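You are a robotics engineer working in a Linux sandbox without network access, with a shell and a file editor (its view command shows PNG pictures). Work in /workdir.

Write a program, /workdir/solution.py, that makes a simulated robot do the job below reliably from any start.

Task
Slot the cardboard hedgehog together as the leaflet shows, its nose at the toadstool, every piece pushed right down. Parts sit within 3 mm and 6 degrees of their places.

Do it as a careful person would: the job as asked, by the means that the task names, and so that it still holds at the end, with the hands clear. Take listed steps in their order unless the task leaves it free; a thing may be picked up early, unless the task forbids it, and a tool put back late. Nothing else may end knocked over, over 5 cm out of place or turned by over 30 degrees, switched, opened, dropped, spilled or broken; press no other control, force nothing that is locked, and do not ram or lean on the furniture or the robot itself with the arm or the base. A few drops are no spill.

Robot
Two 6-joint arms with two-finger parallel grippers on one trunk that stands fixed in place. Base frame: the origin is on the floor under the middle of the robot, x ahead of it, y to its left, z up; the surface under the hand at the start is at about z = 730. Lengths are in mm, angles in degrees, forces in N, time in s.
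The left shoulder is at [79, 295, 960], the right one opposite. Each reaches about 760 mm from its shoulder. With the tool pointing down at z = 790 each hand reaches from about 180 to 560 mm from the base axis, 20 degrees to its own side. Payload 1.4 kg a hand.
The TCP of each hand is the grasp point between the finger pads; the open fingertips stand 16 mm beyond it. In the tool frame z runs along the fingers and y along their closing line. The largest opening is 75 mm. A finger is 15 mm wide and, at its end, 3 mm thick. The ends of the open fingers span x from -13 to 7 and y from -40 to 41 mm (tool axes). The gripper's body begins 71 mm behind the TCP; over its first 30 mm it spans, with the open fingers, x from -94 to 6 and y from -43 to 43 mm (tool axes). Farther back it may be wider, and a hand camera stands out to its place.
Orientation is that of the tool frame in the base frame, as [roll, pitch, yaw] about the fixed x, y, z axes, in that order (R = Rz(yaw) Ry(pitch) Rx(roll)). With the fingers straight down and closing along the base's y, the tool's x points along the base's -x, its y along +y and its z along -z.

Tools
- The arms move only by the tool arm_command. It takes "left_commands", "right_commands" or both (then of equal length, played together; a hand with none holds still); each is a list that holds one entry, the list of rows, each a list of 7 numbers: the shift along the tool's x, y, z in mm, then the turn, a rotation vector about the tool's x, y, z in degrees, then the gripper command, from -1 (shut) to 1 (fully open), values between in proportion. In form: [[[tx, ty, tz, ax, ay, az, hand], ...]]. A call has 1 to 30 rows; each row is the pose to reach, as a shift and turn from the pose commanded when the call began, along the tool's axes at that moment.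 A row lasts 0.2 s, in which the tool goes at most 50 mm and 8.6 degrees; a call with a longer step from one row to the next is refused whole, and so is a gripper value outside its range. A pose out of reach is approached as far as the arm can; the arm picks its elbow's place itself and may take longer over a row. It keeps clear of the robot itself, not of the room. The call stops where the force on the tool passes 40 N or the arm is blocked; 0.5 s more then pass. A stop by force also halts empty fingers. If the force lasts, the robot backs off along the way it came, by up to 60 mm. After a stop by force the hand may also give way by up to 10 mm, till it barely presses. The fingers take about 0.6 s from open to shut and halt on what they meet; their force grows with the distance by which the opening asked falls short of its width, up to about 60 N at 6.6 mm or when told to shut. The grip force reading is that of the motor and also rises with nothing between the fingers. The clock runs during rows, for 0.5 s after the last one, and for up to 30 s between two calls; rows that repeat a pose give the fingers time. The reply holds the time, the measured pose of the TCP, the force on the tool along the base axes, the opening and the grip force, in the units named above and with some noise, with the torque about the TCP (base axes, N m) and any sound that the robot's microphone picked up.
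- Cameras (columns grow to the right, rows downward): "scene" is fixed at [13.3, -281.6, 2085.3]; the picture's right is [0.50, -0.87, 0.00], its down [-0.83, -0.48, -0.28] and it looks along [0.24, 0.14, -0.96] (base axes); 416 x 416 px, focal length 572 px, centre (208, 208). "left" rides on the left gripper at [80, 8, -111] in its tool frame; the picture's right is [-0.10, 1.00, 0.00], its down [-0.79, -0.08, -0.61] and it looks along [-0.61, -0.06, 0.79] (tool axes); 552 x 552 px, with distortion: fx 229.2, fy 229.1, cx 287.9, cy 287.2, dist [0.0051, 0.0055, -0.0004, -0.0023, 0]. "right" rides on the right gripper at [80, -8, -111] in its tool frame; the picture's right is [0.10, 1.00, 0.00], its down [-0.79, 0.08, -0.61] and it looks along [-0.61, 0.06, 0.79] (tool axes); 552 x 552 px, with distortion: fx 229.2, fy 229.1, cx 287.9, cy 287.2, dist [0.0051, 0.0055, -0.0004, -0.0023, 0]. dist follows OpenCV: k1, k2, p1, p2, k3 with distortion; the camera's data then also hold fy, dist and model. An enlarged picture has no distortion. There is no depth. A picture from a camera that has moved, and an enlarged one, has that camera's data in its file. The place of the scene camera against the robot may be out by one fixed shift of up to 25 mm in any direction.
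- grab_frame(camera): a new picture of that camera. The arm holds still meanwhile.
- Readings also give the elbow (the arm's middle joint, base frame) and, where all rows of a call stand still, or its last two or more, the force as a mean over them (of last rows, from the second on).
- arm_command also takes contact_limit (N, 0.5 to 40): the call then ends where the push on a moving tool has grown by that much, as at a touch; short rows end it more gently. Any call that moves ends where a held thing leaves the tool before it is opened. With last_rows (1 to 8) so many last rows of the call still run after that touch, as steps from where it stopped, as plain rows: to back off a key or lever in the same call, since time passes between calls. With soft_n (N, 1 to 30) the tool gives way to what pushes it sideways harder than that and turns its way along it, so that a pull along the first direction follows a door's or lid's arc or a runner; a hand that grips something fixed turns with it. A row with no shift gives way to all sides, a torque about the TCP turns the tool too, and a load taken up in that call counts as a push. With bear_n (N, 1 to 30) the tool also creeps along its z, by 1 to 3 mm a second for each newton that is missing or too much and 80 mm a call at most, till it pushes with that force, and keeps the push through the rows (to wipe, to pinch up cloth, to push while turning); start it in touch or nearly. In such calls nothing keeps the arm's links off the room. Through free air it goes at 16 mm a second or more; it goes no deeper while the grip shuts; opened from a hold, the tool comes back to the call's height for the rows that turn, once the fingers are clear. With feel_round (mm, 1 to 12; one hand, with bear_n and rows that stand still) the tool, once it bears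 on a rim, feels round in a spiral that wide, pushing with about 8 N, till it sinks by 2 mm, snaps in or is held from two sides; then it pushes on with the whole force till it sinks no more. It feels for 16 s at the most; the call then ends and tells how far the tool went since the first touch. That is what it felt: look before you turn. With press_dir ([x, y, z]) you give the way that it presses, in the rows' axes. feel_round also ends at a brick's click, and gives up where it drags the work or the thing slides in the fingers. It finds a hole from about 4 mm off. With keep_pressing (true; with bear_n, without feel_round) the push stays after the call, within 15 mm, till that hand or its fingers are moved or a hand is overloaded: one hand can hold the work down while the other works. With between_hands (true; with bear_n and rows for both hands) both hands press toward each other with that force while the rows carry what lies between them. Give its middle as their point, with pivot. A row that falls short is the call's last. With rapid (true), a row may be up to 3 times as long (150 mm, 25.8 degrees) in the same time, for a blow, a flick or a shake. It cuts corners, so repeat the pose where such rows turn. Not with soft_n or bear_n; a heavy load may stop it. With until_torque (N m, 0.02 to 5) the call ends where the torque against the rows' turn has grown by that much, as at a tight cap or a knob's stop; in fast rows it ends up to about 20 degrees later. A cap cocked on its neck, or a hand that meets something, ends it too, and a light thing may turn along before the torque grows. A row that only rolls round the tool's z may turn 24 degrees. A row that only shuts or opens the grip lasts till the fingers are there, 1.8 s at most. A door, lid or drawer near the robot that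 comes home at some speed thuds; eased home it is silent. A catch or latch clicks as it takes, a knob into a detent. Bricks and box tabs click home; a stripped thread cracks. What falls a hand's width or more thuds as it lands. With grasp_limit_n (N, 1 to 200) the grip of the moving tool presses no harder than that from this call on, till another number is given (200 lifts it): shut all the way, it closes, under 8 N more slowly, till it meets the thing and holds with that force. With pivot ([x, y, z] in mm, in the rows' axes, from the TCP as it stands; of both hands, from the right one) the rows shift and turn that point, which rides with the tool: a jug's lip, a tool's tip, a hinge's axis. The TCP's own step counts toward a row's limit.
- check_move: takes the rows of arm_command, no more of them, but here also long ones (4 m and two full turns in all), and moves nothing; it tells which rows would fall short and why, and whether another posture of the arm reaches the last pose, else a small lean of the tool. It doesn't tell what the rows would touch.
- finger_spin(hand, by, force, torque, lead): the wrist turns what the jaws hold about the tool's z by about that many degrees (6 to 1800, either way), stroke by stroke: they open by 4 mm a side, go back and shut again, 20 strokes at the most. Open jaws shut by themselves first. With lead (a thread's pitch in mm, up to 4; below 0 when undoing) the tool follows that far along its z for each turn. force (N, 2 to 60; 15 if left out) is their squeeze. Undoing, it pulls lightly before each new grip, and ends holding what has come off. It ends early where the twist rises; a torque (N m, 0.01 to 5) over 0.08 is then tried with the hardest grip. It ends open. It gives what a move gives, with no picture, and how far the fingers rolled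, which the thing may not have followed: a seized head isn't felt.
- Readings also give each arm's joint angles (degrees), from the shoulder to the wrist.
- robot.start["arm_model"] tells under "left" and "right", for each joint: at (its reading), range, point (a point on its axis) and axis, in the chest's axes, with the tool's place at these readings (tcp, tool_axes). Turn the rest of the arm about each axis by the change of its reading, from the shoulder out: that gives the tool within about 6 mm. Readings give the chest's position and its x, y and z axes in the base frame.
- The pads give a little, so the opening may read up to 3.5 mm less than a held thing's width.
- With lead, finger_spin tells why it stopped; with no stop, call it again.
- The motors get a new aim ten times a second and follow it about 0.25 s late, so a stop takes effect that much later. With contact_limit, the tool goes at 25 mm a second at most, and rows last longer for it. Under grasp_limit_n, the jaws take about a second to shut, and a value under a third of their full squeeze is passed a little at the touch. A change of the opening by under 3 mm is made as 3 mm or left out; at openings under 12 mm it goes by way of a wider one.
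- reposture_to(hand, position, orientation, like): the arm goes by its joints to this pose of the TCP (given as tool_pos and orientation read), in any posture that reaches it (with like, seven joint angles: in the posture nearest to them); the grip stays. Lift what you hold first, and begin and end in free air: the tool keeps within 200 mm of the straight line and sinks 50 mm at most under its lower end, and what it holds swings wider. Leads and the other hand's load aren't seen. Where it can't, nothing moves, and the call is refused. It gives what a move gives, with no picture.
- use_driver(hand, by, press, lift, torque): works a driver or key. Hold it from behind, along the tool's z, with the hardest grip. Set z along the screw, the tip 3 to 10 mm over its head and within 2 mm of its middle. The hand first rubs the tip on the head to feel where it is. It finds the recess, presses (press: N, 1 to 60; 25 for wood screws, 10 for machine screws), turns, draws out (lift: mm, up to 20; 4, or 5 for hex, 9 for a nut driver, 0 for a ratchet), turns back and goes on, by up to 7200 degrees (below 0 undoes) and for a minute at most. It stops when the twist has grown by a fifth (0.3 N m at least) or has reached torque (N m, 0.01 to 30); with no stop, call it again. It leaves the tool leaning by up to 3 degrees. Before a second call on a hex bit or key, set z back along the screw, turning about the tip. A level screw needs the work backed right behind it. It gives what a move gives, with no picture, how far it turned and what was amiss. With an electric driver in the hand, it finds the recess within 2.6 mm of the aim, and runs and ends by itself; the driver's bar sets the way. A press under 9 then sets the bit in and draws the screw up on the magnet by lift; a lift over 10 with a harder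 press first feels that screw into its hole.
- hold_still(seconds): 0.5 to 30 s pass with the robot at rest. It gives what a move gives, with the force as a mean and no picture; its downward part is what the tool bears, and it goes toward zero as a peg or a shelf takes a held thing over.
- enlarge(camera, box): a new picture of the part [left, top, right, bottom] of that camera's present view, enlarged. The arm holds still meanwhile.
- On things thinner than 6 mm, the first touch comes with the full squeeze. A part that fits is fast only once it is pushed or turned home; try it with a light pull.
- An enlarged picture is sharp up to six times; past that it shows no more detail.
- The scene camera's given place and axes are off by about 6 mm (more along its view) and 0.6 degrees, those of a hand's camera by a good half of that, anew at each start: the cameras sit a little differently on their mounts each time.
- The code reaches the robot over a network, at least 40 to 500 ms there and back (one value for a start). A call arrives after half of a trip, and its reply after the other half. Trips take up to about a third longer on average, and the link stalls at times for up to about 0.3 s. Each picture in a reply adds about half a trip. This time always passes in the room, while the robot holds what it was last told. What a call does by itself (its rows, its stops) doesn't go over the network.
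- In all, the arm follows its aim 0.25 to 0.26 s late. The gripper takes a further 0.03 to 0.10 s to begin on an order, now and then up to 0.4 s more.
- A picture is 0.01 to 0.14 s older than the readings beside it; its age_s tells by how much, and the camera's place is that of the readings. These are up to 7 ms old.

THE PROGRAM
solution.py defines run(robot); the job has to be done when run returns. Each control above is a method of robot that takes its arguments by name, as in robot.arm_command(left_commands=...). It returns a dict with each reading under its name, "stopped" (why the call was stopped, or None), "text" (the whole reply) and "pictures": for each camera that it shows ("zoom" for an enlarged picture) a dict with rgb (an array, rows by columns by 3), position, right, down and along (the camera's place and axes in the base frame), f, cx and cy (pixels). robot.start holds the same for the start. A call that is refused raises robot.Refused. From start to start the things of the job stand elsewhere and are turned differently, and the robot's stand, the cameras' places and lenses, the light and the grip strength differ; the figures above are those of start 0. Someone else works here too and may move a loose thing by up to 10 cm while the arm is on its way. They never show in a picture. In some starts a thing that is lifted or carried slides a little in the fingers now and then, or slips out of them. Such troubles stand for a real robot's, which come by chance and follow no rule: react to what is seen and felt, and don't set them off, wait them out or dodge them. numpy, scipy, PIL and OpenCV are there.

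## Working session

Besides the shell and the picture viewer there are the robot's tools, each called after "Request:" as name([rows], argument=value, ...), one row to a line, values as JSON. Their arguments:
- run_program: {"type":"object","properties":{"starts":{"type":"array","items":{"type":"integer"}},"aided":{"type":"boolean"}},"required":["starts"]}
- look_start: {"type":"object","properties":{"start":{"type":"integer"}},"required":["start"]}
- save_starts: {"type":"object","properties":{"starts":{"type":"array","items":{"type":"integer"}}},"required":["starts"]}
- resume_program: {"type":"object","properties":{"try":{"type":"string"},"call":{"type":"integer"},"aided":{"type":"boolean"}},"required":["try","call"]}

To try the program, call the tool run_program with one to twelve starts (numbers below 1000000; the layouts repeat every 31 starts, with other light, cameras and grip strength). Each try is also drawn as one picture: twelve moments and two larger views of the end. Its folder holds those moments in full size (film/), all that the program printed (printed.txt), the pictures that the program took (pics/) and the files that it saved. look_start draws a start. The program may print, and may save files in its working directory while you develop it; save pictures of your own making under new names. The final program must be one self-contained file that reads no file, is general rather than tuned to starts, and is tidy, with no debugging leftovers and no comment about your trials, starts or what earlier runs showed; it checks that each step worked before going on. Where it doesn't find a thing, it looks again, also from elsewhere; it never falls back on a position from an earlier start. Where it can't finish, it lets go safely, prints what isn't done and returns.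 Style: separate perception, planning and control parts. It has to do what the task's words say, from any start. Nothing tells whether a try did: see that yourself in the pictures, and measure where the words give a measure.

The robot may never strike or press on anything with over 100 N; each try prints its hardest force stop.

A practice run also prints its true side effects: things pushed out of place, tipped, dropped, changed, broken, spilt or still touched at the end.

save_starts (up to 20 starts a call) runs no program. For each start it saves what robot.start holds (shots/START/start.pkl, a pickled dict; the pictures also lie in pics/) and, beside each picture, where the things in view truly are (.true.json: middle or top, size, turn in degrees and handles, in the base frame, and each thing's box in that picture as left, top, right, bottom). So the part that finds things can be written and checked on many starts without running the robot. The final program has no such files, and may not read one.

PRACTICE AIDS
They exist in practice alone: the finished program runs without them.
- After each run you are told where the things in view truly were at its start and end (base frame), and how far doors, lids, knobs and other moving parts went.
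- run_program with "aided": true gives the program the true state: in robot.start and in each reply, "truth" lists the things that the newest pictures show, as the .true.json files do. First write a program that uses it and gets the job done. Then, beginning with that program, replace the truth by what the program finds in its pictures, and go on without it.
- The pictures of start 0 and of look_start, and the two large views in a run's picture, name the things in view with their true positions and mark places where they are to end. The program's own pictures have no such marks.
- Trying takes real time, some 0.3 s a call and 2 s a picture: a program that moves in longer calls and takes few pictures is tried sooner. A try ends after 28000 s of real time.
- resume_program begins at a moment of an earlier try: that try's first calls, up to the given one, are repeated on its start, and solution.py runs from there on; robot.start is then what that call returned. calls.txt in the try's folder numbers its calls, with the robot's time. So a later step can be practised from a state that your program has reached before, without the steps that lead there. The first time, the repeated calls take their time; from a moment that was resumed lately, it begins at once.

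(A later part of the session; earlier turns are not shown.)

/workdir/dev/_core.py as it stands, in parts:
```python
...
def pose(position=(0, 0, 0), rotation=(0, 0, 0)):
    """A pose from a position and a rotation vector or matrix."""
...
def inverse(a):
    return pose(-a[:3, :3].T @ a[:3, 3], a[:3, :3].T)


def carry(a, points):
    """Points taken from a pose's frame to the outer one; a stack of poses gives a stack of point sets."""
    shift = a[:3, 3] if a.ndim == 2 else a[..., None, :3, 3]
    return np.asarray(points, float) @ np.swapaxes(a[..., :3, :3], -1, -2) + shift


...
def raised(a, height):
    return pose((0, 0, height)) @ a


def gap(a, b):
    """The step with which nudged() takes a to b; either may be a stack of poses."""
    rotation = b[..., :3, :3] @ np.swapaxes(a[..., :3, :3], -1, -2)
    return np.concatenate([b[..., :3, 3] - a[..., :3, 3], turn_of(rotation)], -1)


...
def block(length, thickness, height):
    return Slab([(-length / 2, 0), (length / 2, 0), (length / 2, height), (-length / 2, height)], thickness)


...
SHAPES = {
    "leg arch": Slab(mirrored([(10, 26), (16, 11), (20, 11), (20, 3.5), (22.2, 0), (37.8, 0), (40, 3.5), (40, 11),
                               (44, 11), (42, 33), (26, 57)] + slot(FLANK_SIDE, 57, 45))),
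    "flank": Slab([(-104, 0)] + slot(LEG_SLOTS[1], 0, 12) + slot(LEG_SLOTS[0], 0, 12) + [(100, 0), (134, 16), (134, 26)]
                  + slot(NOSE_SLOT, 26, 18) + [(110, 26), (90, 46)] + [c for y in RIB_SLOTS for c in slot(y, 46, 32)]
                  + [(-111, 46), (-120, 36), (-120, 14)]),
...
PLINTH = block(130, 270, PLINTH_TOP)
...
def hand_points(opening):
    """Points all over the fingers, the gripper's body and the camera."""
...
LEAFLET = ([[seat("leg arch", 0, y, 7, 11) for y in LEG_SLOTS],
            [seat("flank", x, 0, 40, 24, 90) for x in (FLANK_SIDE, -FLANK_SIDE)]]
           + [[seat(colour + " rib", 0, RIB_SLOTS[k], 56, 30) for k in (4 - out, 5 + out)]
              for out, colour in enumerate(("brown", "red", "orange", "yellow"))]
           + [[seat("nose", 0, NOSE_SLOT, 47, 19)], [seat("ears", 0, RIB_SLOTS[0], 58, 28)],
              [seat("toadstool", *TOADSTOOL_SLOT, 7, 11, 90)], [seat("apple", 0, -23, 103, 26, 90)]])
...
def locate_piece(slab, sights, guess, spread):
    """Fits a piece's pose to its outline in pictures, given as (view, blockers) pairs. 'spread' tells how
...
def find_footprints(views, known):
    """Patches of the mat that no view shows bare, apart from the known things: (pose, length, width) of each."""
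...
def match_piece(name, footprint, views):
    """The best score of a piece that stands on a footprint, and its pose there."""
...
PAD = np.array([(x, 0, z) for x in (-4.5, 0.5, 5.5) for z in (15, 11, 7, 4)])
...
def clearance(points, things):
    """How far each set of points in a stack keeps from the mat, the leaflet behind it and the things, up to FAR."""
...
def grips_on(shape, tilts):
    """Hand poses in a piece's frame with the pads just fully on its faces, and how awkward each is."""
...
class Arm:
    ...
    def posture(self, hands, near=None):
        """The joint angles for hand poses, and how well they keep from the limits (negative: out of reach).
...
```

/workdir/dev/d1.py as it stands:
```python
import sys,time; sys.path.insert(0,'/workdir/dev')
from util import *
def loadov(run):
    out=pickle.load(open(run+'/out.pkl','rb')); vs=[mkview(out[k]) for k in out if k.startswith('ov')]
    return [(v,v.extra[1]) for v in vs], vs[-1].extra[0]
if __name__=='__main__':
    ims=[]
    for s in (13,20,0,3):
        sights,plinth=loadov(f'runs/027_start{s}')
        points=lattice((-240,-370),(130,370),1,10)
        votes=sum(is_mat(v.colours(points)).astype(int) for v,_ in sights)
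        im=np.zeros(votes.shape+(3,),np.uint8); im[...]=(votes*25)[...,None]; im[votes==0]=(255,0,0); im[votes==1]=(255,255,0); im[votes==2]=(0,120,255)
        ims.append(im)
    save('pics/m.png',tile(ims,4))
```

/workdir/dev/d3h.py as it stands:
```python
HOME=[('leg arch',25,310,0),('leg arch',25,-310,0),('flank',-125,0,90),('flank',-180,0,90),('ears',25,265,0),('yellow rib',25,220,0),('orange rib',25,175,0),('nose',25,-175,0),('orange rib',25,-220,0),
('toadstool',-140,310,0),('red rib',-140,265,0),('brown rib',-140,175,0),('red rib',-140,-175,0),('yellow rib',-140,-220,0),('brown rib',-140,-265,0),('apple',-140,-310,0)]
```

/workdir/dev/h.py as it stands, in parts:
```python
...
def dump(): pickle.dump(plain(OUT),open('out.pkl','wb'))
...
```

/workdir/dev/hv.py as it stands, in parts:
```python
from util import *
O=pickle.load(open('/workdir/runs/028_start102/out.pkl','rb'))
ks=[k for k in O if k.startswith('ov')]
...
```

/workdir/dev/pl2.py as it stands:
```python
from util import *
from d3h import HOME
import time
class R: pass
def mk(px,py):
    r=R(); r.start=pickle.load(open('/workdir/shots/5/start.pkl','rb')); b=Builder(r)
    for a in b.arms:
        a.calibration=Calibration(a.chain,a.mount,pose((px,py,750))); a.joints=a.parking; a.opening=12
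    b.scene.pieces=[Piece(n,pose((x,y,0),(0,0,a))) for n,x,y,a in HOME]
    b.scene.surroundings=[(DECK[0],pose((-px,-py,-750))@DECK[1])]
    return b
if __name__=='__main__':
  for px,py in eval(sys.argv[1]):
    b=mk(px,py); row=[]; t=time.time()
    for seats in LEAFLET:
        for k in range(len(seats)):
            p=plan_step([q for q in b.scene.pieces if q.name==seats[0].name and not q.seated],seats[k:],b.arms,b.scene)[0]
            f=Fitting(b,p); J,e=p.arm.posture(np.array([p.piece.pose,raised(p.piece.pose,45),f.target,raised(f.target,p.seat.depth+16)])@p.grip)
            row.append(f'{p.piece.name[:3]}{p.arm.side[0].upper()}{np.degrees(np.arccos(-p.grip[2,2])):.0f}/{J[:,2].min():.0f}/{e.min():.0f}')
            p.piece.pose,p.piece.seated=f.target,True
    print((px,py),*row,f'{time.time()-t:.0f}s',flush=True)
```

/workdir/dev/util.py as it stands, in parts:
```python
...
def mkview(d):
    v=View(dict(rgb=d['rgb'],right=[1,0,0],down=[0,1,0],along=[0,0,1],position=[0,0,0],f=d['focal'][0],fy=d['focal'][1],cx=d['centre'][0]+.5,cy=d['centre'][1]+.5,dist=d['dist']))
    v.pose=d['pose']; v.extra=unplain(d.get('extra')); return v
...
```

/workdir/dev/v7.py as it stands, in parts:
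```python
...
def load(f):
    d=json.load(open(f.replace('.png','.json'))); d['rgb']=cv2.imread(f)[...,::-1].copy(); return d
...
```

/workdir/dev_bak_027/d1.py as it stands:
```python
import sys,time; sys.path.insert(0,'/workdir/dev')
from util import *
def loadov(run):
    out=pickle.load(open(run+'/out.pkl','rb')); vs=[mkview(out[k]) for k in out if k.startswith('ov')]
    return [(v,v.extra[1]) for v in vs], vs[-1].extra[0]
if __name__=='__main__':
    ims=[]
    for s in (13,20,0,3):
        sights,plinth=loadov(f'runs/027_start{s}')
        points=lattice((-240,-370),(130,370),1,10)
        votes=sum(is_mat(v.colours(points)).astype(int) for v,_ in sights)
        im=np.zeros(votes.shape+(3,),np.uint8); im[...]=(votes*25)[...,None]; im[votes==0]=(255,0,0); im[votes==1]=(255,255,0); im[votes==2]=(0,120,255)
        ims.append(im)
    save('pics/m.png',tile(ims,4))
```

```bash
cd /workdir; sed -n 376,392p runs/028_start102/calls.txt | cut -c1-250; cat runs/028_start102/printed.txt | head; cat dev/d4.py | head -40; cat dev/d3h.py
```

```text
376 630.6 s grab_frame
377 631.2 s enlarge
378 633.6 s arm_command
379 634.0 s grab_frame
380 635.9 s arm_command
381 643.5 s arm_command
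382 643.9 s grab_frame
383 646.9 s arm_command
384 649.0 s arm_command
385 651.4 s arm_command
386 656.1 s arm_command
387 659.2 s arm_command
388 663.9 s arm_command
389 664.2 s grab_frame
390 666.6 s arm_command
391 667.0 s grab_frame
392 669.7 s arm_command
Trying again, because the right arm was stopped.
Trying again, because there is no place to watch from.
Trying again, because there is no place to watch from.
Trying again, because there is no place to watch from.
Stopped, because there is no place to watch from.
Not fitted: apple
from d1 import *
from d3h import HOME
names=[s.name for st in LEAFLET for s in st]
V='-v' in sys.argv
for run in [a for a in sys.argv[1:] if a[0]!='-']:
    sights,plinth=loadov(run); t=time.time()
    found=recognise(names,[v for v,_ in sights],[(PLINTH,plinth)])
    rows=[]
    for n,P in found:
        things=[(PLINTH,plinth)]+[(SHAPES[m],Q) for m,Q in found if Q is not P]+[(HOLDERS[m],Q) for m,Q in found]
        Q,err,sh=locate_piece(SHAPES[n],[(v,things+bl) for v,bl in sights],P,[1.5,1.5,0.1,0.1,0.1,4 if SHAPES[n].high[0]<25 else 1.5])
        _,x,y,a=min(HOME,key=lambda h:np.linalg.norm(carry(plinth,(h[1],h[2],0))-P[:3,3]))
        T=plinth@pose((x,y,0),(0,0,a)); gs=[]
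        for R in (P,Q):
            g=gap(np.eye(4),inverse(T)@R)[[0,1,5]]; g[2]=(g[2]+90)%180-90 if n!='flank' else g[2]; gs.append(g)
        rows.append(np.abs(np.r_[gs[0],gs[1]]))
        if V: print(f'   {n:11s}',gs[0].round(1),gs[1].round(1),np.round(sh,1))
    print(run[-8:],len(found),np.max(rows,0).round(1),round(time.time()-t,1),'s')
HOME=[('leg arch',25,310,0),('leg arch',25,-310,0),('flank',-125,0,90),('flank',-180,0,90),('ears',25,265,0),('yellow rib',25,220,0),('orange rib',25,175,0),('nose',25,-175,0),('orange rib',25,-220,0),
('toadstool',-140,310,0),('red rib',-140,265,0),('brown rib',-140,175,0),('red rib',-140,-175,0),('yellow rib',-140,-220,0),('brown rib',-140,-265,0),('apple',-140,-310,0)]
```

```bash
cd /workdir/dev; cat > d5.py <<'EOF'
from util import *
from d3h import HOME
import time
names=[s.name for st in LEAFLET for s in st]
def rough_all(run):
    f=f'/tmp/rough_{run[-12:].replace("/","")}.pkl'
    O=pickle.load(open(run+'/out.pkl','rb'))
    vs=[mkview(O[k]) for k in O if k.startswith('ov')][:10]
    sights=[(v,v.extra[1]) for v in vs]; plinth=vs[-1].extra[0]
    if not os.path.exists(f):
        known=[(PLINTH,plinth)]
        fp=find_footprints(vs,known)
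        table=[{n:match_piece(n,p,vs) for n in set(names)} for p in fp]
        scores=np.array([[row[n][0] for n in names] for row in table])
        pickle.dump([(names[k],table[i][names[k]][1],fp[i]) for i,k in zip(*linear_sum_assignment(-scores))],open(f,'wb'))
    return sights,plinth,pickle.load(open(f,'rb'))
def err(n,R,plinth):
    _,x,y,a=min(HOME,key=lambda h:np.linalg.norm(carry(plinth,(h[1],h[2],0))-R[:3,3]))
    T=plinth@pose((x,y,0),(0,0,a)); 
    if (T[:3,0]@R[:3,0])<0: R=R@pose(rotation=(0,0,180))
    return (x,y),gap(np.eye(4),inverse(T)@R)[[0,1,5]]
LEN={'leg arch':80,'flank':180,'ears':43,'nose':37,'toadstool':20,'apple':40}
if __name__=='__main__':
  res={}
  for run in sorted(glob.glob('/workdir/runs/028*')):
    sights,plinth,rough=rough_all(run)
    for n,P,fp in rough:
        H=block(LEN.get(n,60),18,13)
        things=[(PLINTH,plinth)]+[(SHAPES[m],Q) for m,Q,_ in rough]+[(block(LEN.get(m,60),18,13),Q) for m,Q,_ in rough if Q is not P]
        Q,sh=locate_piece(H,[(v,things+bl) for v,bl in sights],P,[1.5,1.5,0.1,0.1,0.1,80/SHAPES[n].high[0]])
        k,e=err(n,P,plinth)
        res.setdefault((n,k),[]).append(np.r_[err(n,fp[0],plinth)[1],e,err(n,Q,plinth)[1]])
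  for k,v in sorted(res.items()): print(f'{str(k):30s}',np.mean(v,0).round(1),np.abs(v).max(0).round(1))
EOF
python3 d5.py
```

```text
('apple', (-140, -310))        [ 0.3 -0.3 -0.   1.4  1.7 -0.   0.1  0.  -0.1] [0.6 1.  0.  4.3 2.4 0.  4.3 2.4 0.5]
('brown rib', (-140, -265))    [-0.2  0.6  0.1 -0.1  0.6  0.1  0.7 -0.2  0.1] [1.5 1.1 1.7 0.7 1.1 1.7 1.2 0.4 0.3]
('brown rib', (-140, 175))     [ 0.4 -0.1 -0.   0.2 -0.1 -0.   0.8  0.4 -0. ] [1.  0.6 0.  1.  0.6 0.  1.4 0.5 0.2]
('ears', (25, 265))            [ 2.   0.4 -0.  -0.   0.4 -0.   0.4  0.4 -0.2] [2.6 0.6 0.  0.7 0.6 0.  1.3 0.6 0.7]
('flank', (-180, 0))           [ 5.8 -0.3 -0.   0.4 -1.8 -0.   0.2 -0.4  0. ] [6.5 0.7 0.  2.4 2.6 0.  0.4 0.7 0.1]
('flank', (-125, 0))           [ 6.  -2.3 -0.   0.6 -3.1 -0.   0.1 -2.8 -0. ] [6.6 3.1 0.  1.6 5.1 0.  0.8 4.8 0. ]
('leg arch', (25, -310))       [ 0.9  0.4 -0.   1.3 -1.1 -0.   0.9  0.2  0.2] [1.6 0.6 0.  3.  2.  0.  1.2 0.7 0.5]
('leg arch', (25, 310))        [ 1.8 -0.2 -0.   0.9  1.3 -0.   0.9  0.4 -0.1] [2.4 0.7 0.  1.8 2.1 0.  1.4 0.7 0.3]
('nose', (25, -175))           [-0.2  0.3 -0.  -0.5  2.3 -5.8  0.5  0.3 -0.2] [ 0.7  0.6  0.   4.2  2.6 10.   1.6  0.5  1.2]
('orange rib', (25, -220))     [ 1.5  0.8 -0.  -2.3  2.8 -0.   0.7 -0.2 -0.9] [2.  1.6 0.  2.9 3.6 0.  1.1 1.6 3.2]
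('orange rib', (25, 175))      [ 1.2  0.8 -0.  -1.3 -1.2 -0.   1.2  0.4  0.3] [2.1 1.1 0.  2.3 1.6 0.  1.8 0.5 0.5]
('red rib', (-140, -175))      [ 0.6 -0.3  0.1 -1.2  1.5  0.1  0.5  0.2  0.1] [1.6 1.1 1.5 1.6 2.  1.5 1.1 0.4 0.5]
('red rib', (-140, 265))       [-0.1  0.1 -0.2 -1.1 -1.4 -0.2  0.6  0.5  0. ] [2.2 0.6 2.4 2.6 2.1 2.4 1.1 0.6 0.4]
('toadstool', (-140, 310))     [ 0.1 -0.2 -0.   1.1  0.3 -0.   0.5  0.4 -0.8] [0.4 0.7 0.  2.4 1.5 0.  0.9 0.7 2.3]
('yellow rib', (-140, -220))   [ 1.4 -0.2 -0.  -0.6  1.8 -0.   0.7  0.   0.1] [2.  0.7 0.  1.1 2.1 0.  1.4 0.2 0.3]
('yellow rib', (25, 220))      [ 2.3 -0.1 -0.  -1.5 -2.1 -0.   0.4  0.3  0. ] [3.2 0.6 0.  2.2 2.6 0.  0.8 0.5 0.3]
```

```bash
cd /workdir/dev; cat > d6.py <<'EOF'
from d5 import *
rng=np.random.default_rng(0)
res={}
SP=eval(sys.argv[1])
for run in sorted(glob.glob('/workdir/runs/028*')):
    sights,plinth,rough=rough_all(run)
    O=pickle.load(open(run+'/out.pkl','rb'))
    seen=set()
    for k,d in O.items():
        if k[0].isdigit() and list(d['extra'][3])==[2,2,0.3,1.5,0.3,1.5]:
            v=mkview(d); n,after,before,spread,bl=v.extra
            key,_=err(n,before,plinth)
            if (n,key) in seen: continue
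            seen.add((n,key))
            T=plinth@pose((*key,0),(0,0,90 if n=='flank' else 0))
            for t in range(4):
                P=T@pose((rng.uniform(-3,3),(-1.5,1.5)[t%2],0),(0,0,rng.uniform(-1,1)*min(2,60/SHAPES[n].high[0])))
                sp=list(SP); sp[5]=min(sp[5],60/SHAPES[n].high[0])
                Q,sh=locate_piece(SHAPES[n],[(v,bl)],P,sp)
                g=gap(np.eye(4),inverse(T)@Q); top=carry(inverse(T)@Q,(0,0,SHAPES[n].high[2]-8))
                res.setdefault((n,key),[]).append(np.r_[top[:2],g[3],g[5],sh[0]])
for k,v in sorted(res.items()): print(f'{str(k):30s}',len(v),np.mean(v,0).round(1),np.abs(v).max(0)[:4].round(1),np.min(v,0)[4].round(2))
EOF
python3 d6.py "[2,1.2,0.3,1.0,0.3,1.2]"
```

```text
('apple', (-140, -310))        20 [ 0.2  0.1  0.  -0.   0.9] [0.5 0.2 0.1 0.1] 0.85
('brown rib', (-140, -265))    28 [ 0.2  0.1  0.  -0.   0.7] [0.5 0.3 0.1 0. ] 0.57
('brown rib', (-140, 175))     44 [ 0.2 -0.1  0.3  0.1  0.7] [5.3 2.4 2.8 0.5] 0.43
('ears', (25, 265))            20 [ 0.6  0.1 -0.  -0.1  0.8] [1.  0.9 0.5 2.7] 0.34
('flank', (-180, 0))           44 [ 0.2 -0.1 -0.3 -0.1  0.6] [6.9 2.3 3.6 0.8] 0.2
('flank', (-125, 0))           48 [ 0.2 -0.2 -0.2 -0.   0.6] [4.8 1.4 3.1 0.9] 0.18
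('leg arch', (25, -310))       48 [0.1 0.  0.2 0.  0.7] [1.2 1.  2.9 3. ] 0.23
('leg arch', (25, 310))        48 [-0.2  0.   0.  -0.   0.8] [4.  0.9 2.  1.2] 0.39
('nose', (-140, 175))          4 [-1.1 -0.1 -0.3  0.1  0.6] [1.8 1.5 0.5 0.6] 0.0
('nose', (25, -175))           20 [ 0.4  0.1  0.1 -0.   0.9] [0.9 0.3 0.4 0.2] 0.84
('orange rib', (25, -220))     20 [ 0.2 -0.   0.2  0.   0.7] [0.4 2.1 3.  0.6] 0.46
('orange rib', (25, 175))      20 [ 0.2  0.1 -0.1 -0.   0.8] [0.4 0.2 0.3 0.1] 0.71
('red rib', (-140, -175))      20 [0.1 0.  0.2 0.  0.8] [0.3 2.1 3.4 1.3] 0.42
('red rib', (-140, 265))       20 [ 0.3  0.2 -0.1 -0.   0.7] [1.  1.5 0.2 1.9] 0.0
('toadstool', (-140, 310))     20 [ 0.2  0.1 -0.5 -0.1  0.7] [2.9 0.2 1.6 0.8] 0.52
('yellow rib', (-140, -220))   20 [-0.2  0.1  0.1  0.   0.7] [6.7 0.3 1.9 0.9] 0.5
('yellow rib', (25, 220))      20 [ 0.2 -0.2 -0.1 -0.1  0.7] [0.5 0.9 0.2 0.2] 0.68
```

```bash
cd /workdir; grep -E "MISHAP|survey|=====|UNSOUND" runs/028_start109/log.txt | cut -c1-420
```

```text
survey 10 16 [('apple', [-140, -310, -180]), ('leg arch', [25, -310, 180]), ('brown rib', [-140, -265, 0]), ('yellow rib', [-140, -220, -180]), ('orange rib', [25, -221, -178]), ('red rib', [-140, -175, 180]), ('nose', [24, -174, 178]), ('flank', [-125, 0, 90]), ('flank', [-180, 0, 90]), ('brown rib', [-140, 175, 0]), ('orange rib', [25, 175, 179]), ('yellow rib', [25, 221, 179]), ('red rib', [-140, 265, -180]), ('ea
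===== leg arch left 21.5 [ 4.  0. 37.] [ 0.57  0.   -0.82]
===== leg arch right 22.6 [-2.  0. 43.] [-0.17  0.   -0.98]
===== flank right 22.3 [-1.  0. 21.] [ 0.17  0.   -0.98]
===== flank right 22.4 [-1.  0. 21.] [ 0.17  0.   -0.98]
===== brown rib right 21.8 [ 2.  0. 44.] [ 0.17  0.   -0.98]
left look UNSOUND 3.6
left look UNSOUND 4.2
left look UNSOUND 5.3
left look UNSOUND 5.2
===== brown rib right 22.1 [ 6.  0. 44.] [ 0.17  0.   -0.98]
left look UNSOUND 6.0
left look UNSOUND 5.1
left look UNSOUND 6.0
left look UNSOUND 5.0
left look UNSOUND 4.0
left look UNSOUND 3.3
MISHAP there is no place to watch from
survey 10 11 [('apple', [-140, -310, 180]), ('brown rib', [-142, -265, 180]), ('yellow rib', [-140, -220, 180]), ('orange rib', [25, -221, -179]), ('red rib', [-140, -175, 180]), ('nose', [-138, 175, -177]), ('orange rib', [24, 175, 179]), ('yellow rib', [24, 220, 179]), ('red rib', [-140, 264, -180]), ('ears', [25, 265, -180]), ('toadstool', [-139, 311, 180])]
===== brown rib right 22.1 [-6.  0. 45.] [-0.17  0.   -0.98]
left look UNSOUND 6.8
left look UNSOUND 6.3
left look UNSOUND 6.0
left look UNSOUND 6.1
left look UNSOUND 6.8
left look UNSOUND 6.3
left look UNSOUND 6.0
===== red rib right 19.4 [-1.  0. 47.] [-0.17  0.   -0.98]
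left look UNSOUND 6.3
left look UNSOUND 7.4
===== red rib right 22.3 [-1.  0. 47.] [-0.17  0.   -0.98]
left look UNSOUND 3.7
left look UNSOUND 4.2
===== orange rib right 21.1 [-0.  0. 39.] [-0.5   0.   -0.87]
===== orange rib right 22.4 [-1.  0. 40.] [-0.17  0.   -0.98]
===== yellow rib left 21.2 [-6.  0. 33.] [-0.57  0.   -0.82]
===== yellow rib right 22.0 [-6.  0. 33.] [-0.17  0.   -0.98]
===== nose left 21.9 [-3.  0. 21.] [-0.34  0.   -0.94]
MISHAP the fingers missed the nose
survey 10 4 [('apple', [-140, -310, 180]), ('nose', [24, -174, 177]), ('ears', [25, 265, -180]), ('toadstool', [-140, 309, -179])]
===== nose right 21.9 [-3.  0. 21.] [-0.34  0.   -0.94]
===== ears left 18.7 [12. -0. 35.] [-0.57  0.   -0.82]
===== toadstool left 17.0 [-0.  0. 38.] [-0.42  0.   -0.91]
===== apple right 17.7 [ 4. -0. 42.] [ 0.34 -0.   -0.94]
left look UNSOUND 5.6
left look UNSOUND 5.4
left look UNSOUND 6.4
left look UNSOUND 6.0
left look UNSOUND 5.6
left look UNSOUND 5.4
MISHAP there is no place to watch from
survey 10 1 [('apple', [-137, -310, -179])]
===== apple right 17.6 [ 4. -0. 42.] [ 0.34 -0.   -0.94]
left look UNSOUND 5.8
left look UNSOUND 5.8
left look UNSOUND 6.0
left look UNSOUND 6.5
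left look UNSOUND 5.8
left look UNSOUND 5.8
left look UNSOUND 6.0
left look UNSOUND 6.5
MISHAP there is no place to watch from
survey 10 1 [('apple', [-133, -310, -179])]
===== apple right 17.4 [-4.  0. 45.] [-0.5   0.   -0.87]
left look UNSOUND 5.8
left look UNSOUND 5.8
left look UNSOUND 6.0
left look UNSOUND 6.5
left look UNSOUND 5.8
left look UNSOUND 5.8
left look UNSOUND 6.0
left look UNSOUND 6.5
MISHAP there is no place to watch from
survey 10 1 [('apple', [-139, -310, -179])]
===== apple right 17.9 [ 4. -0. 42.] [ 0.34 -0.   -0.94]
left look UNSOUND 5.8
left look UNSOUND 5.8
left look UNSOUND 6.0
left look UNSOUND 6.4
left look UNSOUND 5.8
left look UNSOUND 5.8
left look UNSOUND 6.0
left look UNSOUND 6.5
MISHAP there is no place to watch from
```

```bash
cd /workdir/dev; cat > d7.py <<'EOF'
from d5 import *
res={}
for run in sorted(glob.glob('/workdir/runs/028*')):
    sights,plinth,rough=rough_all(run)
    def at(n,P,fp):
        F=fp[0]; yaw=round(gap(F,P)[5]/90)*90
        return F@pose(rotation=(0,0,yaw))@pose((-(SHAPES[n].low[0]+SHAPES[n].high[0])/2,0,0))
    rough=[(n,at(n,P,fp),fp) for n,P,fp in rough]
    for n,P,fp in rough:
        H=block(LEN.get(n,60),18,13)
        things=[(PLINTH,plinth)]+[(SHAPES[m],Q) for m,Q,_ in rough]+[(block(LEN.get(m,60),18,13),Q) for m,Q,_ in rough if Q is not P]
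        Q,sh=locate_piece(H,[(v,things+bl) for v,bl in sights],P,[1.5,1,0.1,0.1,0.1,min(1.5,60/H.high[0])])
        k,e=err(n,P,plinth)
        res.setdefault((n,k),[]).append(np.r_[fp[1:],e,err(n,Q,plinth)[1]])
for k,v in sorted(res.items()): print(f'{str(k):30s}',np.mean(v,0).round(1),np.abs(v).max(0).round(1))
EOF
python3 d7.py
```

```text
('apple', (-140, -310))        [49.2 22.9  0.3 -0.3 -0.   0.5 -0.2 -0.1] [50.  24.   0.6  1.   0.   0.7  0.5  0.6]
('brown rib', (-140, -265))    [139.8  25.8  -0.2   0.6   0.1   0.7  -0.2   0.1] [143.   27.    1.5   1.1   1.7   1.2   0.4   0.3]
('brown rib', (-140, 175))     [137.5  22.5   0.4  -0.1  -0.    0.8   0.3  -0. ] [138.   23.    1.    0.6   0.    1.4   0.5   0.2]
('ears', (25, 265))            [59.  22.8  2.   0.4 -0.   0.4  0.4 -0.2] [60.  23.   2.6  0.6  0.   1.3  0.6  0.9]
('flank', (-180, 0))           [242.4  19.7  -1.2  -0.3  -0.    0.2  -0.4   0. ] [245.   21.    2.2   0.7   0.    0.4   0.7   0.1]
('flank', (-125, 0))           [244.7  26.2  -1.   -2.3  -0.    0.2  -0.7  -0. ] [246.   28.    1.7   3.1   0.    0.6   4.6   0. ]
('leg arch', (25, -310))       [90.3 21.5  0.9  0.4 -0.   0.9  0.2  0.2] [92.  23.   1.6  0.6  0.   1.2  0.7  0.6]
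('leg arch', (25, 310))        [91.4 21.7  1.8 -0.2 -0.   1.   0.4 -0.1] [94.  22.   2.4  0.7  0.   1.6  0.7  0.3]
('nose', (25, -175))           [44.1 21.8 -0.2  0.3 -0.   0.1  0.2  0.1] [45.  23.   0.7  0.6  0.   0.8  0.3  0.9]
('orange rib', (25, -220))     [110.7  21.7   1.5   0.8  -0.    1.    0.1   0. ] [112.   23.    2.    1.6   0.    1.4   1.4   2.5]
('orange rib', (25, 175))      [109.7  22.5   1.2   0.8  -0.    1.4   0.5   0.2] [111.   24.    2.1   1.1   0.    1.9   0.6   0.5]
('red rib', (-140, -175))      [122.8  24.1   0.6  -0.3   0.1   0.5   0.2   0.2] [123.   25.    1.6   1.1   1.5   0.9   0.4   0.5]
('red rib', (-140, 265))       [124.   23.7  -0.1   0.1  -0.2   0.8   0.5  -0.1] [126.3  25.    2.2   0.6   2.4   1.2   0.6   0.2]
('toadstool', (-140, 310))     [21.9 20.4  0.1 -0.2 -0.   0.6  0.4 -0.4] [22.  22.   0.4  0.7  0.   0.9  0.7  1.1]
('yellow rib', (-140, -220))   [91.9 23.5  1.4 -0.2 -0.   0.8  0.   0.1] [94.  24.   2.   0.7  0.   1.3  0.2  0.3]
('yellow rib', (25, 220))      [94.6 22.3  2.3 -0.1 -0.   1.   0.4 -0.1] [96.  24.   3.2  0.6  0.   1.4  0.6  0.3]
```

```bash
cd /workdir/dev; cat > pl4.py <<'EOF'
from pl2 import *
b=mk(425,-100)
todo=[seats[k:] for seats in LEAFLET for k in range(len(seats))]
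for seats in todo[:14]:
    p=[q for q in b.scene.pieces if q.name==seats[0].name and not q.seated][0]; p.pose=seats[0].pose; p.seated=True
seat=todo[14][0]; piece=[q for q in b.scene.pieces if q.name=='toadstool'][0]; things=b.scene.things(but=piece)
grips,costs=grips_on(piece.shape,range(-20,56,5))
rt=clearance(carry(piece.pose@grips,hand_points(22)),things)
arm=b.arms[0]
for yaw in (0,180):
    T=seat.pose@pose(rotation=(0,0,yaw))
    r=clearance(carry(T@grips,hand_points(12)),things)
    J,e=arm.posture(np.array([piece.pose,raised(piece.pose,35),T,raised(T,26)])[:,None]@grips)
    for k in range(len(grips)):
        if e[:2,k].min()>0 and abs(carry(grips[k],PAD.mean(0))[0])<2.5: print(yaw,grips[k][:3,2].round(2),rt[k].round(1),r[k].round(1),e[:,k].round(),J[2,k].round())
EOF
python3 pl4.py
```

```text
0 [-0.34  0.   -0.94] 15.0 9.1 [ 26.  24. -12. -12.] [ 29.  34. 109.  29.  71. 116.]
0 [-0.34  0.   -0.94] 2.0 -8.8 [ 26.  26. -12. -12.] [ 29.  38. 110.  23.  71. 116.]
0 [-0.26  0.   -0.97] 15.0 9.2 [ 28.  27. -15. -15.] [ 30.  35. 105.  34.  75. 116.]
0 [-0.17  0.   -0.98] 15.0 10.3 [ 29.  28. -17. -17.] [ 31.  35. 102.  39.  79. 116.]
0 [-0.17  0.   -0.98] 15.0 9.4 [ 29.  28. -19. -19.] [ 32.  36. 101.  39.  79. 116.]
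0 [-0.09  0.   -1.  ] 15.0 10.8 [ 31.  30. -21. -21.] [ 33.  37.  97.  44.  83. 116.]
0 [ 0.  0. -1.] 15.0 11.5 [ 32.  31. -25. -25.] [ 34.  38.  93.  49.  87. 116.]
0 [ 0.09  0.   -1.  ] 15.0 10.0 [ 34.  33. -29. -29.] [ 36.  41.  89.  53.  90. 116.]
0 [ 0.09  0.   -1.  ] 15.0 11.1 [ 33.  32. -28. -28.] [ 35.  40.  90.  53.  90. 116.]
0 [ 0.17  0.   -0.98] 5.9 2.1 [ 35.  34. -32. -32.] [ 37.  42.  85.  57.  94. 116.]
0 [ 0.26  0.   -0.97] -5.3 1.2 [ 30.  34. -36. -36.] [ 38.  45.  80.  62.  97. 116.]
0 [ 0.34  0.   -0.94] -16.7 -1.8 [ 25.  29. -40. -40.] [ 39.  48.  75.  67. 100. 116.]
0 [ 0.42  0.   -0.91] -32.1 -2.4 [ 18.  21. -44. -44.] [ 40.  52.  73.  67. 104. 116.]
0 [ 0.42  0.   -0.91] -23.6 -2.3 [ 20.  25. -43. -43.] [ 40.  50.  71.  70. 104. 116.]
0 [ 0.42  0.   -0.91] -36.4 -8.7 [ 17.  20. -44. -44.] [ 40.  53.  73.  66. 104. 116.]
0 [ 0.5   0.   -0.87] -40.6 -2.3 [ 13.  17. -48. -48.] [ 41.  55.  68.  71. 107. 116.]
0 [ 0.5   0.   -0.87] -32.7 -1.8 [ 16.  20. -48. -48.] [ 41.  53.  66.  75. 107. 116.]
0 [ 0.5   0.   -0.87] -43.8 -7.2 [ 13.  16. -48. -48.] [ 41.  56.  68.  70. 107. 116.]
0 [ 0.57  0.   -0.82] -49.5 -2.4 [  9.  12. -51. -51.] [ 42.  58.  63.  76. 110. 116.]
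0 [ 0.57  0.   -0.82] -40.3 -2.3 [ 11.  15. -52. -52.] [ 42.  56.  61.  80. 110. 116.]
0 [ 0.57  0.   -0.82] -50.3 -6.6 [  8.  12. -52. -52.] [ 42.  59.  64.  75. 110. 116.]
0 [ 0.64  0.   -0.77] -57.9 -2.5 [  5.   8. -55. -55.] [ 43.  61.  58.  80. 113. 116.]
0 [ 0.64  0.   -0.77] -48.6 -2.4 [  6.  11. -56. -56.] [ 44.  60.  55.  84. 113. 116.]
0 [ 0.64  0.   -0.77] -58.9 -5.1 [  4.   7. -55. -55.] [ 43.  62.  58.  79. 113. 116.]
0 [ 0.64  0.   -0.77] -46.1 -2.4 [  7.  12. -55. -55.] [ 43.  59.  57.  83. 113. 116.]
0 [ 0.64  0.   -0.77] -62.2 -9.1 [  4.   7. -55. -55.] [ 43.  62.  58.  79. 113. 116.]
0 [ 0.71  0.   -0.71] -66.5 -2.5 [  1.   4. -59. -60.] [ 44.  64.  52.  85. 116. 116.]
0 [ 0.71  0.   -0.71] -67.2 -4.3 [  0.   3. -59. -59.] [ 44.  65.  53.  84. 116. 116.]
0 [ 0.71  0.   -0.71] -55.2 -2.3 [  2.   7. -59. -61.] [ 44.  61.  54.  86. 116. 116.]
180 [-0.34  0.   -0.94] 15.0 -2.5 [26. 24. -1. -4.] [ 51.  71.  38.  86. 103. -38.]
180 [-0.34  0.   -0.94] 2.0 -8.8 [26. 26.  3. -1.] [ 51.  75.  37.  83. 102. -37.]
180 [-0.26  0.   -0.97] 15.0 -2.4 [28. 27.  8.  3.] [ 50.  65.  49.  78. 100. -39.]
180 [-0.17  0.   -0.98] 15.0 -2.2 [29. 28. 10.  9.] [ 49.  60.  57.  72.  97. -41.]
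180 [-0.17  0.   -0.98] 15.0 -2.4 [29. 28. 11. 10.] [ 48.  59.  59.  70.  97. -41.]
180 [-0.09  0.   -1.  ] 15.0 -2.4 [31. 30. 13. 12.] [ 48.  54.  65.  64.  93. -42.]
180 [ 0.  0. -1.] 15.0 -2.3 [32. 31. 15. 14.] [ 46.  50.  73.  58.  90. -44.]
180 [ 0.09  0.   -1.  ] 15.0 -1.8 [34. 33. 17. 16.] [ 45.  46.  79.  52.  86. -45.]
180 [ 0.09  0.   -1.  ] 15.0 -2.5 [33. 32. 17. 16.] [ 45.  46.  78.  52.  86. -45.]
180 [ 0.17  0.   -0.98] 5.9 -1.9 [35. 34. 19. 18.] [ 43.  43.  84.  46.  83. -46.]
180 [ 0.26  0.   -0.97] -5.3 -1.7 [30. 34. 20. 20.] [ 42.  39.  90.  41.  79. -47.]
180 [ 0.34  0.   -0.94] -16.7 -1.5 [25. 29. 22. 21.] [ 40.  37.  95.  35.  75. -48.]
180 [ 0.42  0.   -0.91] -32.1 -2.3 [18. 21. 24. 23.] [ 39.  37. 101.  25.  71. -49.]
180 [ 0.42  0.   -0.91] -23.6 -2.4 [20. 25. 23. 23.] [ 39.  35.  99.  30.  71. -49.]
180 [ 0.42  0.   -0.91] -36.4 -8.7 [17. 20. 24. 24.] [ 38.  38. 102.  24.  71. -49.]
180 [ 0.5   0.   -0.87] -40.6 -0.9 [13. 17. 25. 25.] [ 37.  36. 106.  20.  66. -49.]
180 [ 0.5   0.   -0.87] -32.7 3.8 [16. 20. 25. 24.] [ 37.  33. 104.  24.  66. -49.]
180 [ 0.5   0.   -0.87] -43.8 -7.2 [13. 16. 25. 25.] [ 37.  36. 106.  19.  66. -49.]
180 [ 0.57  0.   -0.82] -49.5 0.1 [ 9. 12. 26. 26.] [ 35.  34. 109.  14.  62. -49.]
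180 [ 0.57  0.   -0.82] -40.3 8.5 [11. 15. 26. 25.] [ 35.  31. 108.  19.  62. -50.]
180 [ 0.57  0.   -0.82] -50.3 -6.6 [ 8. 12. 26. 26.] [ 35.  35. 110.  13.  62. -49.]
180 [ 0.64  0.   -0.77] -57.9 1.1 [ 5.  8. 27. 27.] [ 33.  33. 113.   9.  58. -49.]
180 [ 0.64  0.   -0.77] -48.6 8.2 [ 6. 11. 27. 27.] [ 33.  30. 112.  13.  57. -50.]
180 [ 0.64  0.   -0.77] -58.9 -5.1 [ 4.  7. 27. 27.] [ 33.  34. 113.   8.  57. -49.]
180 [ 0.64  0.   -0.77] -46.1 7.7 [ 7. 12. 27. 26.] [ 34.  30. 112.  13.  58. -49.]
180 [ 0.64  0.   -0.77] -62.2 -9.1 [ 4.  7. 28. 27.] [ 33.  35. 114.   7.  57. -50.]
180 [ 0.71  0.   -0.71] -66.5 1.8 [ 1.  4. 28. 28.] [ 32.  33. 116.   3.  53. -49.]
180 [ 0.71  0.   -0.71] -67.2 -4.3 [ 0.  3. 28. 28.] [ 32.  34. 117.   2.  53. -49.]
180 [ 0.71  0.   -0.71] -55.2 7.9 [ 2.  7. 28. 28.] [ 32.  30. 115.   7.  53. -49.]
```

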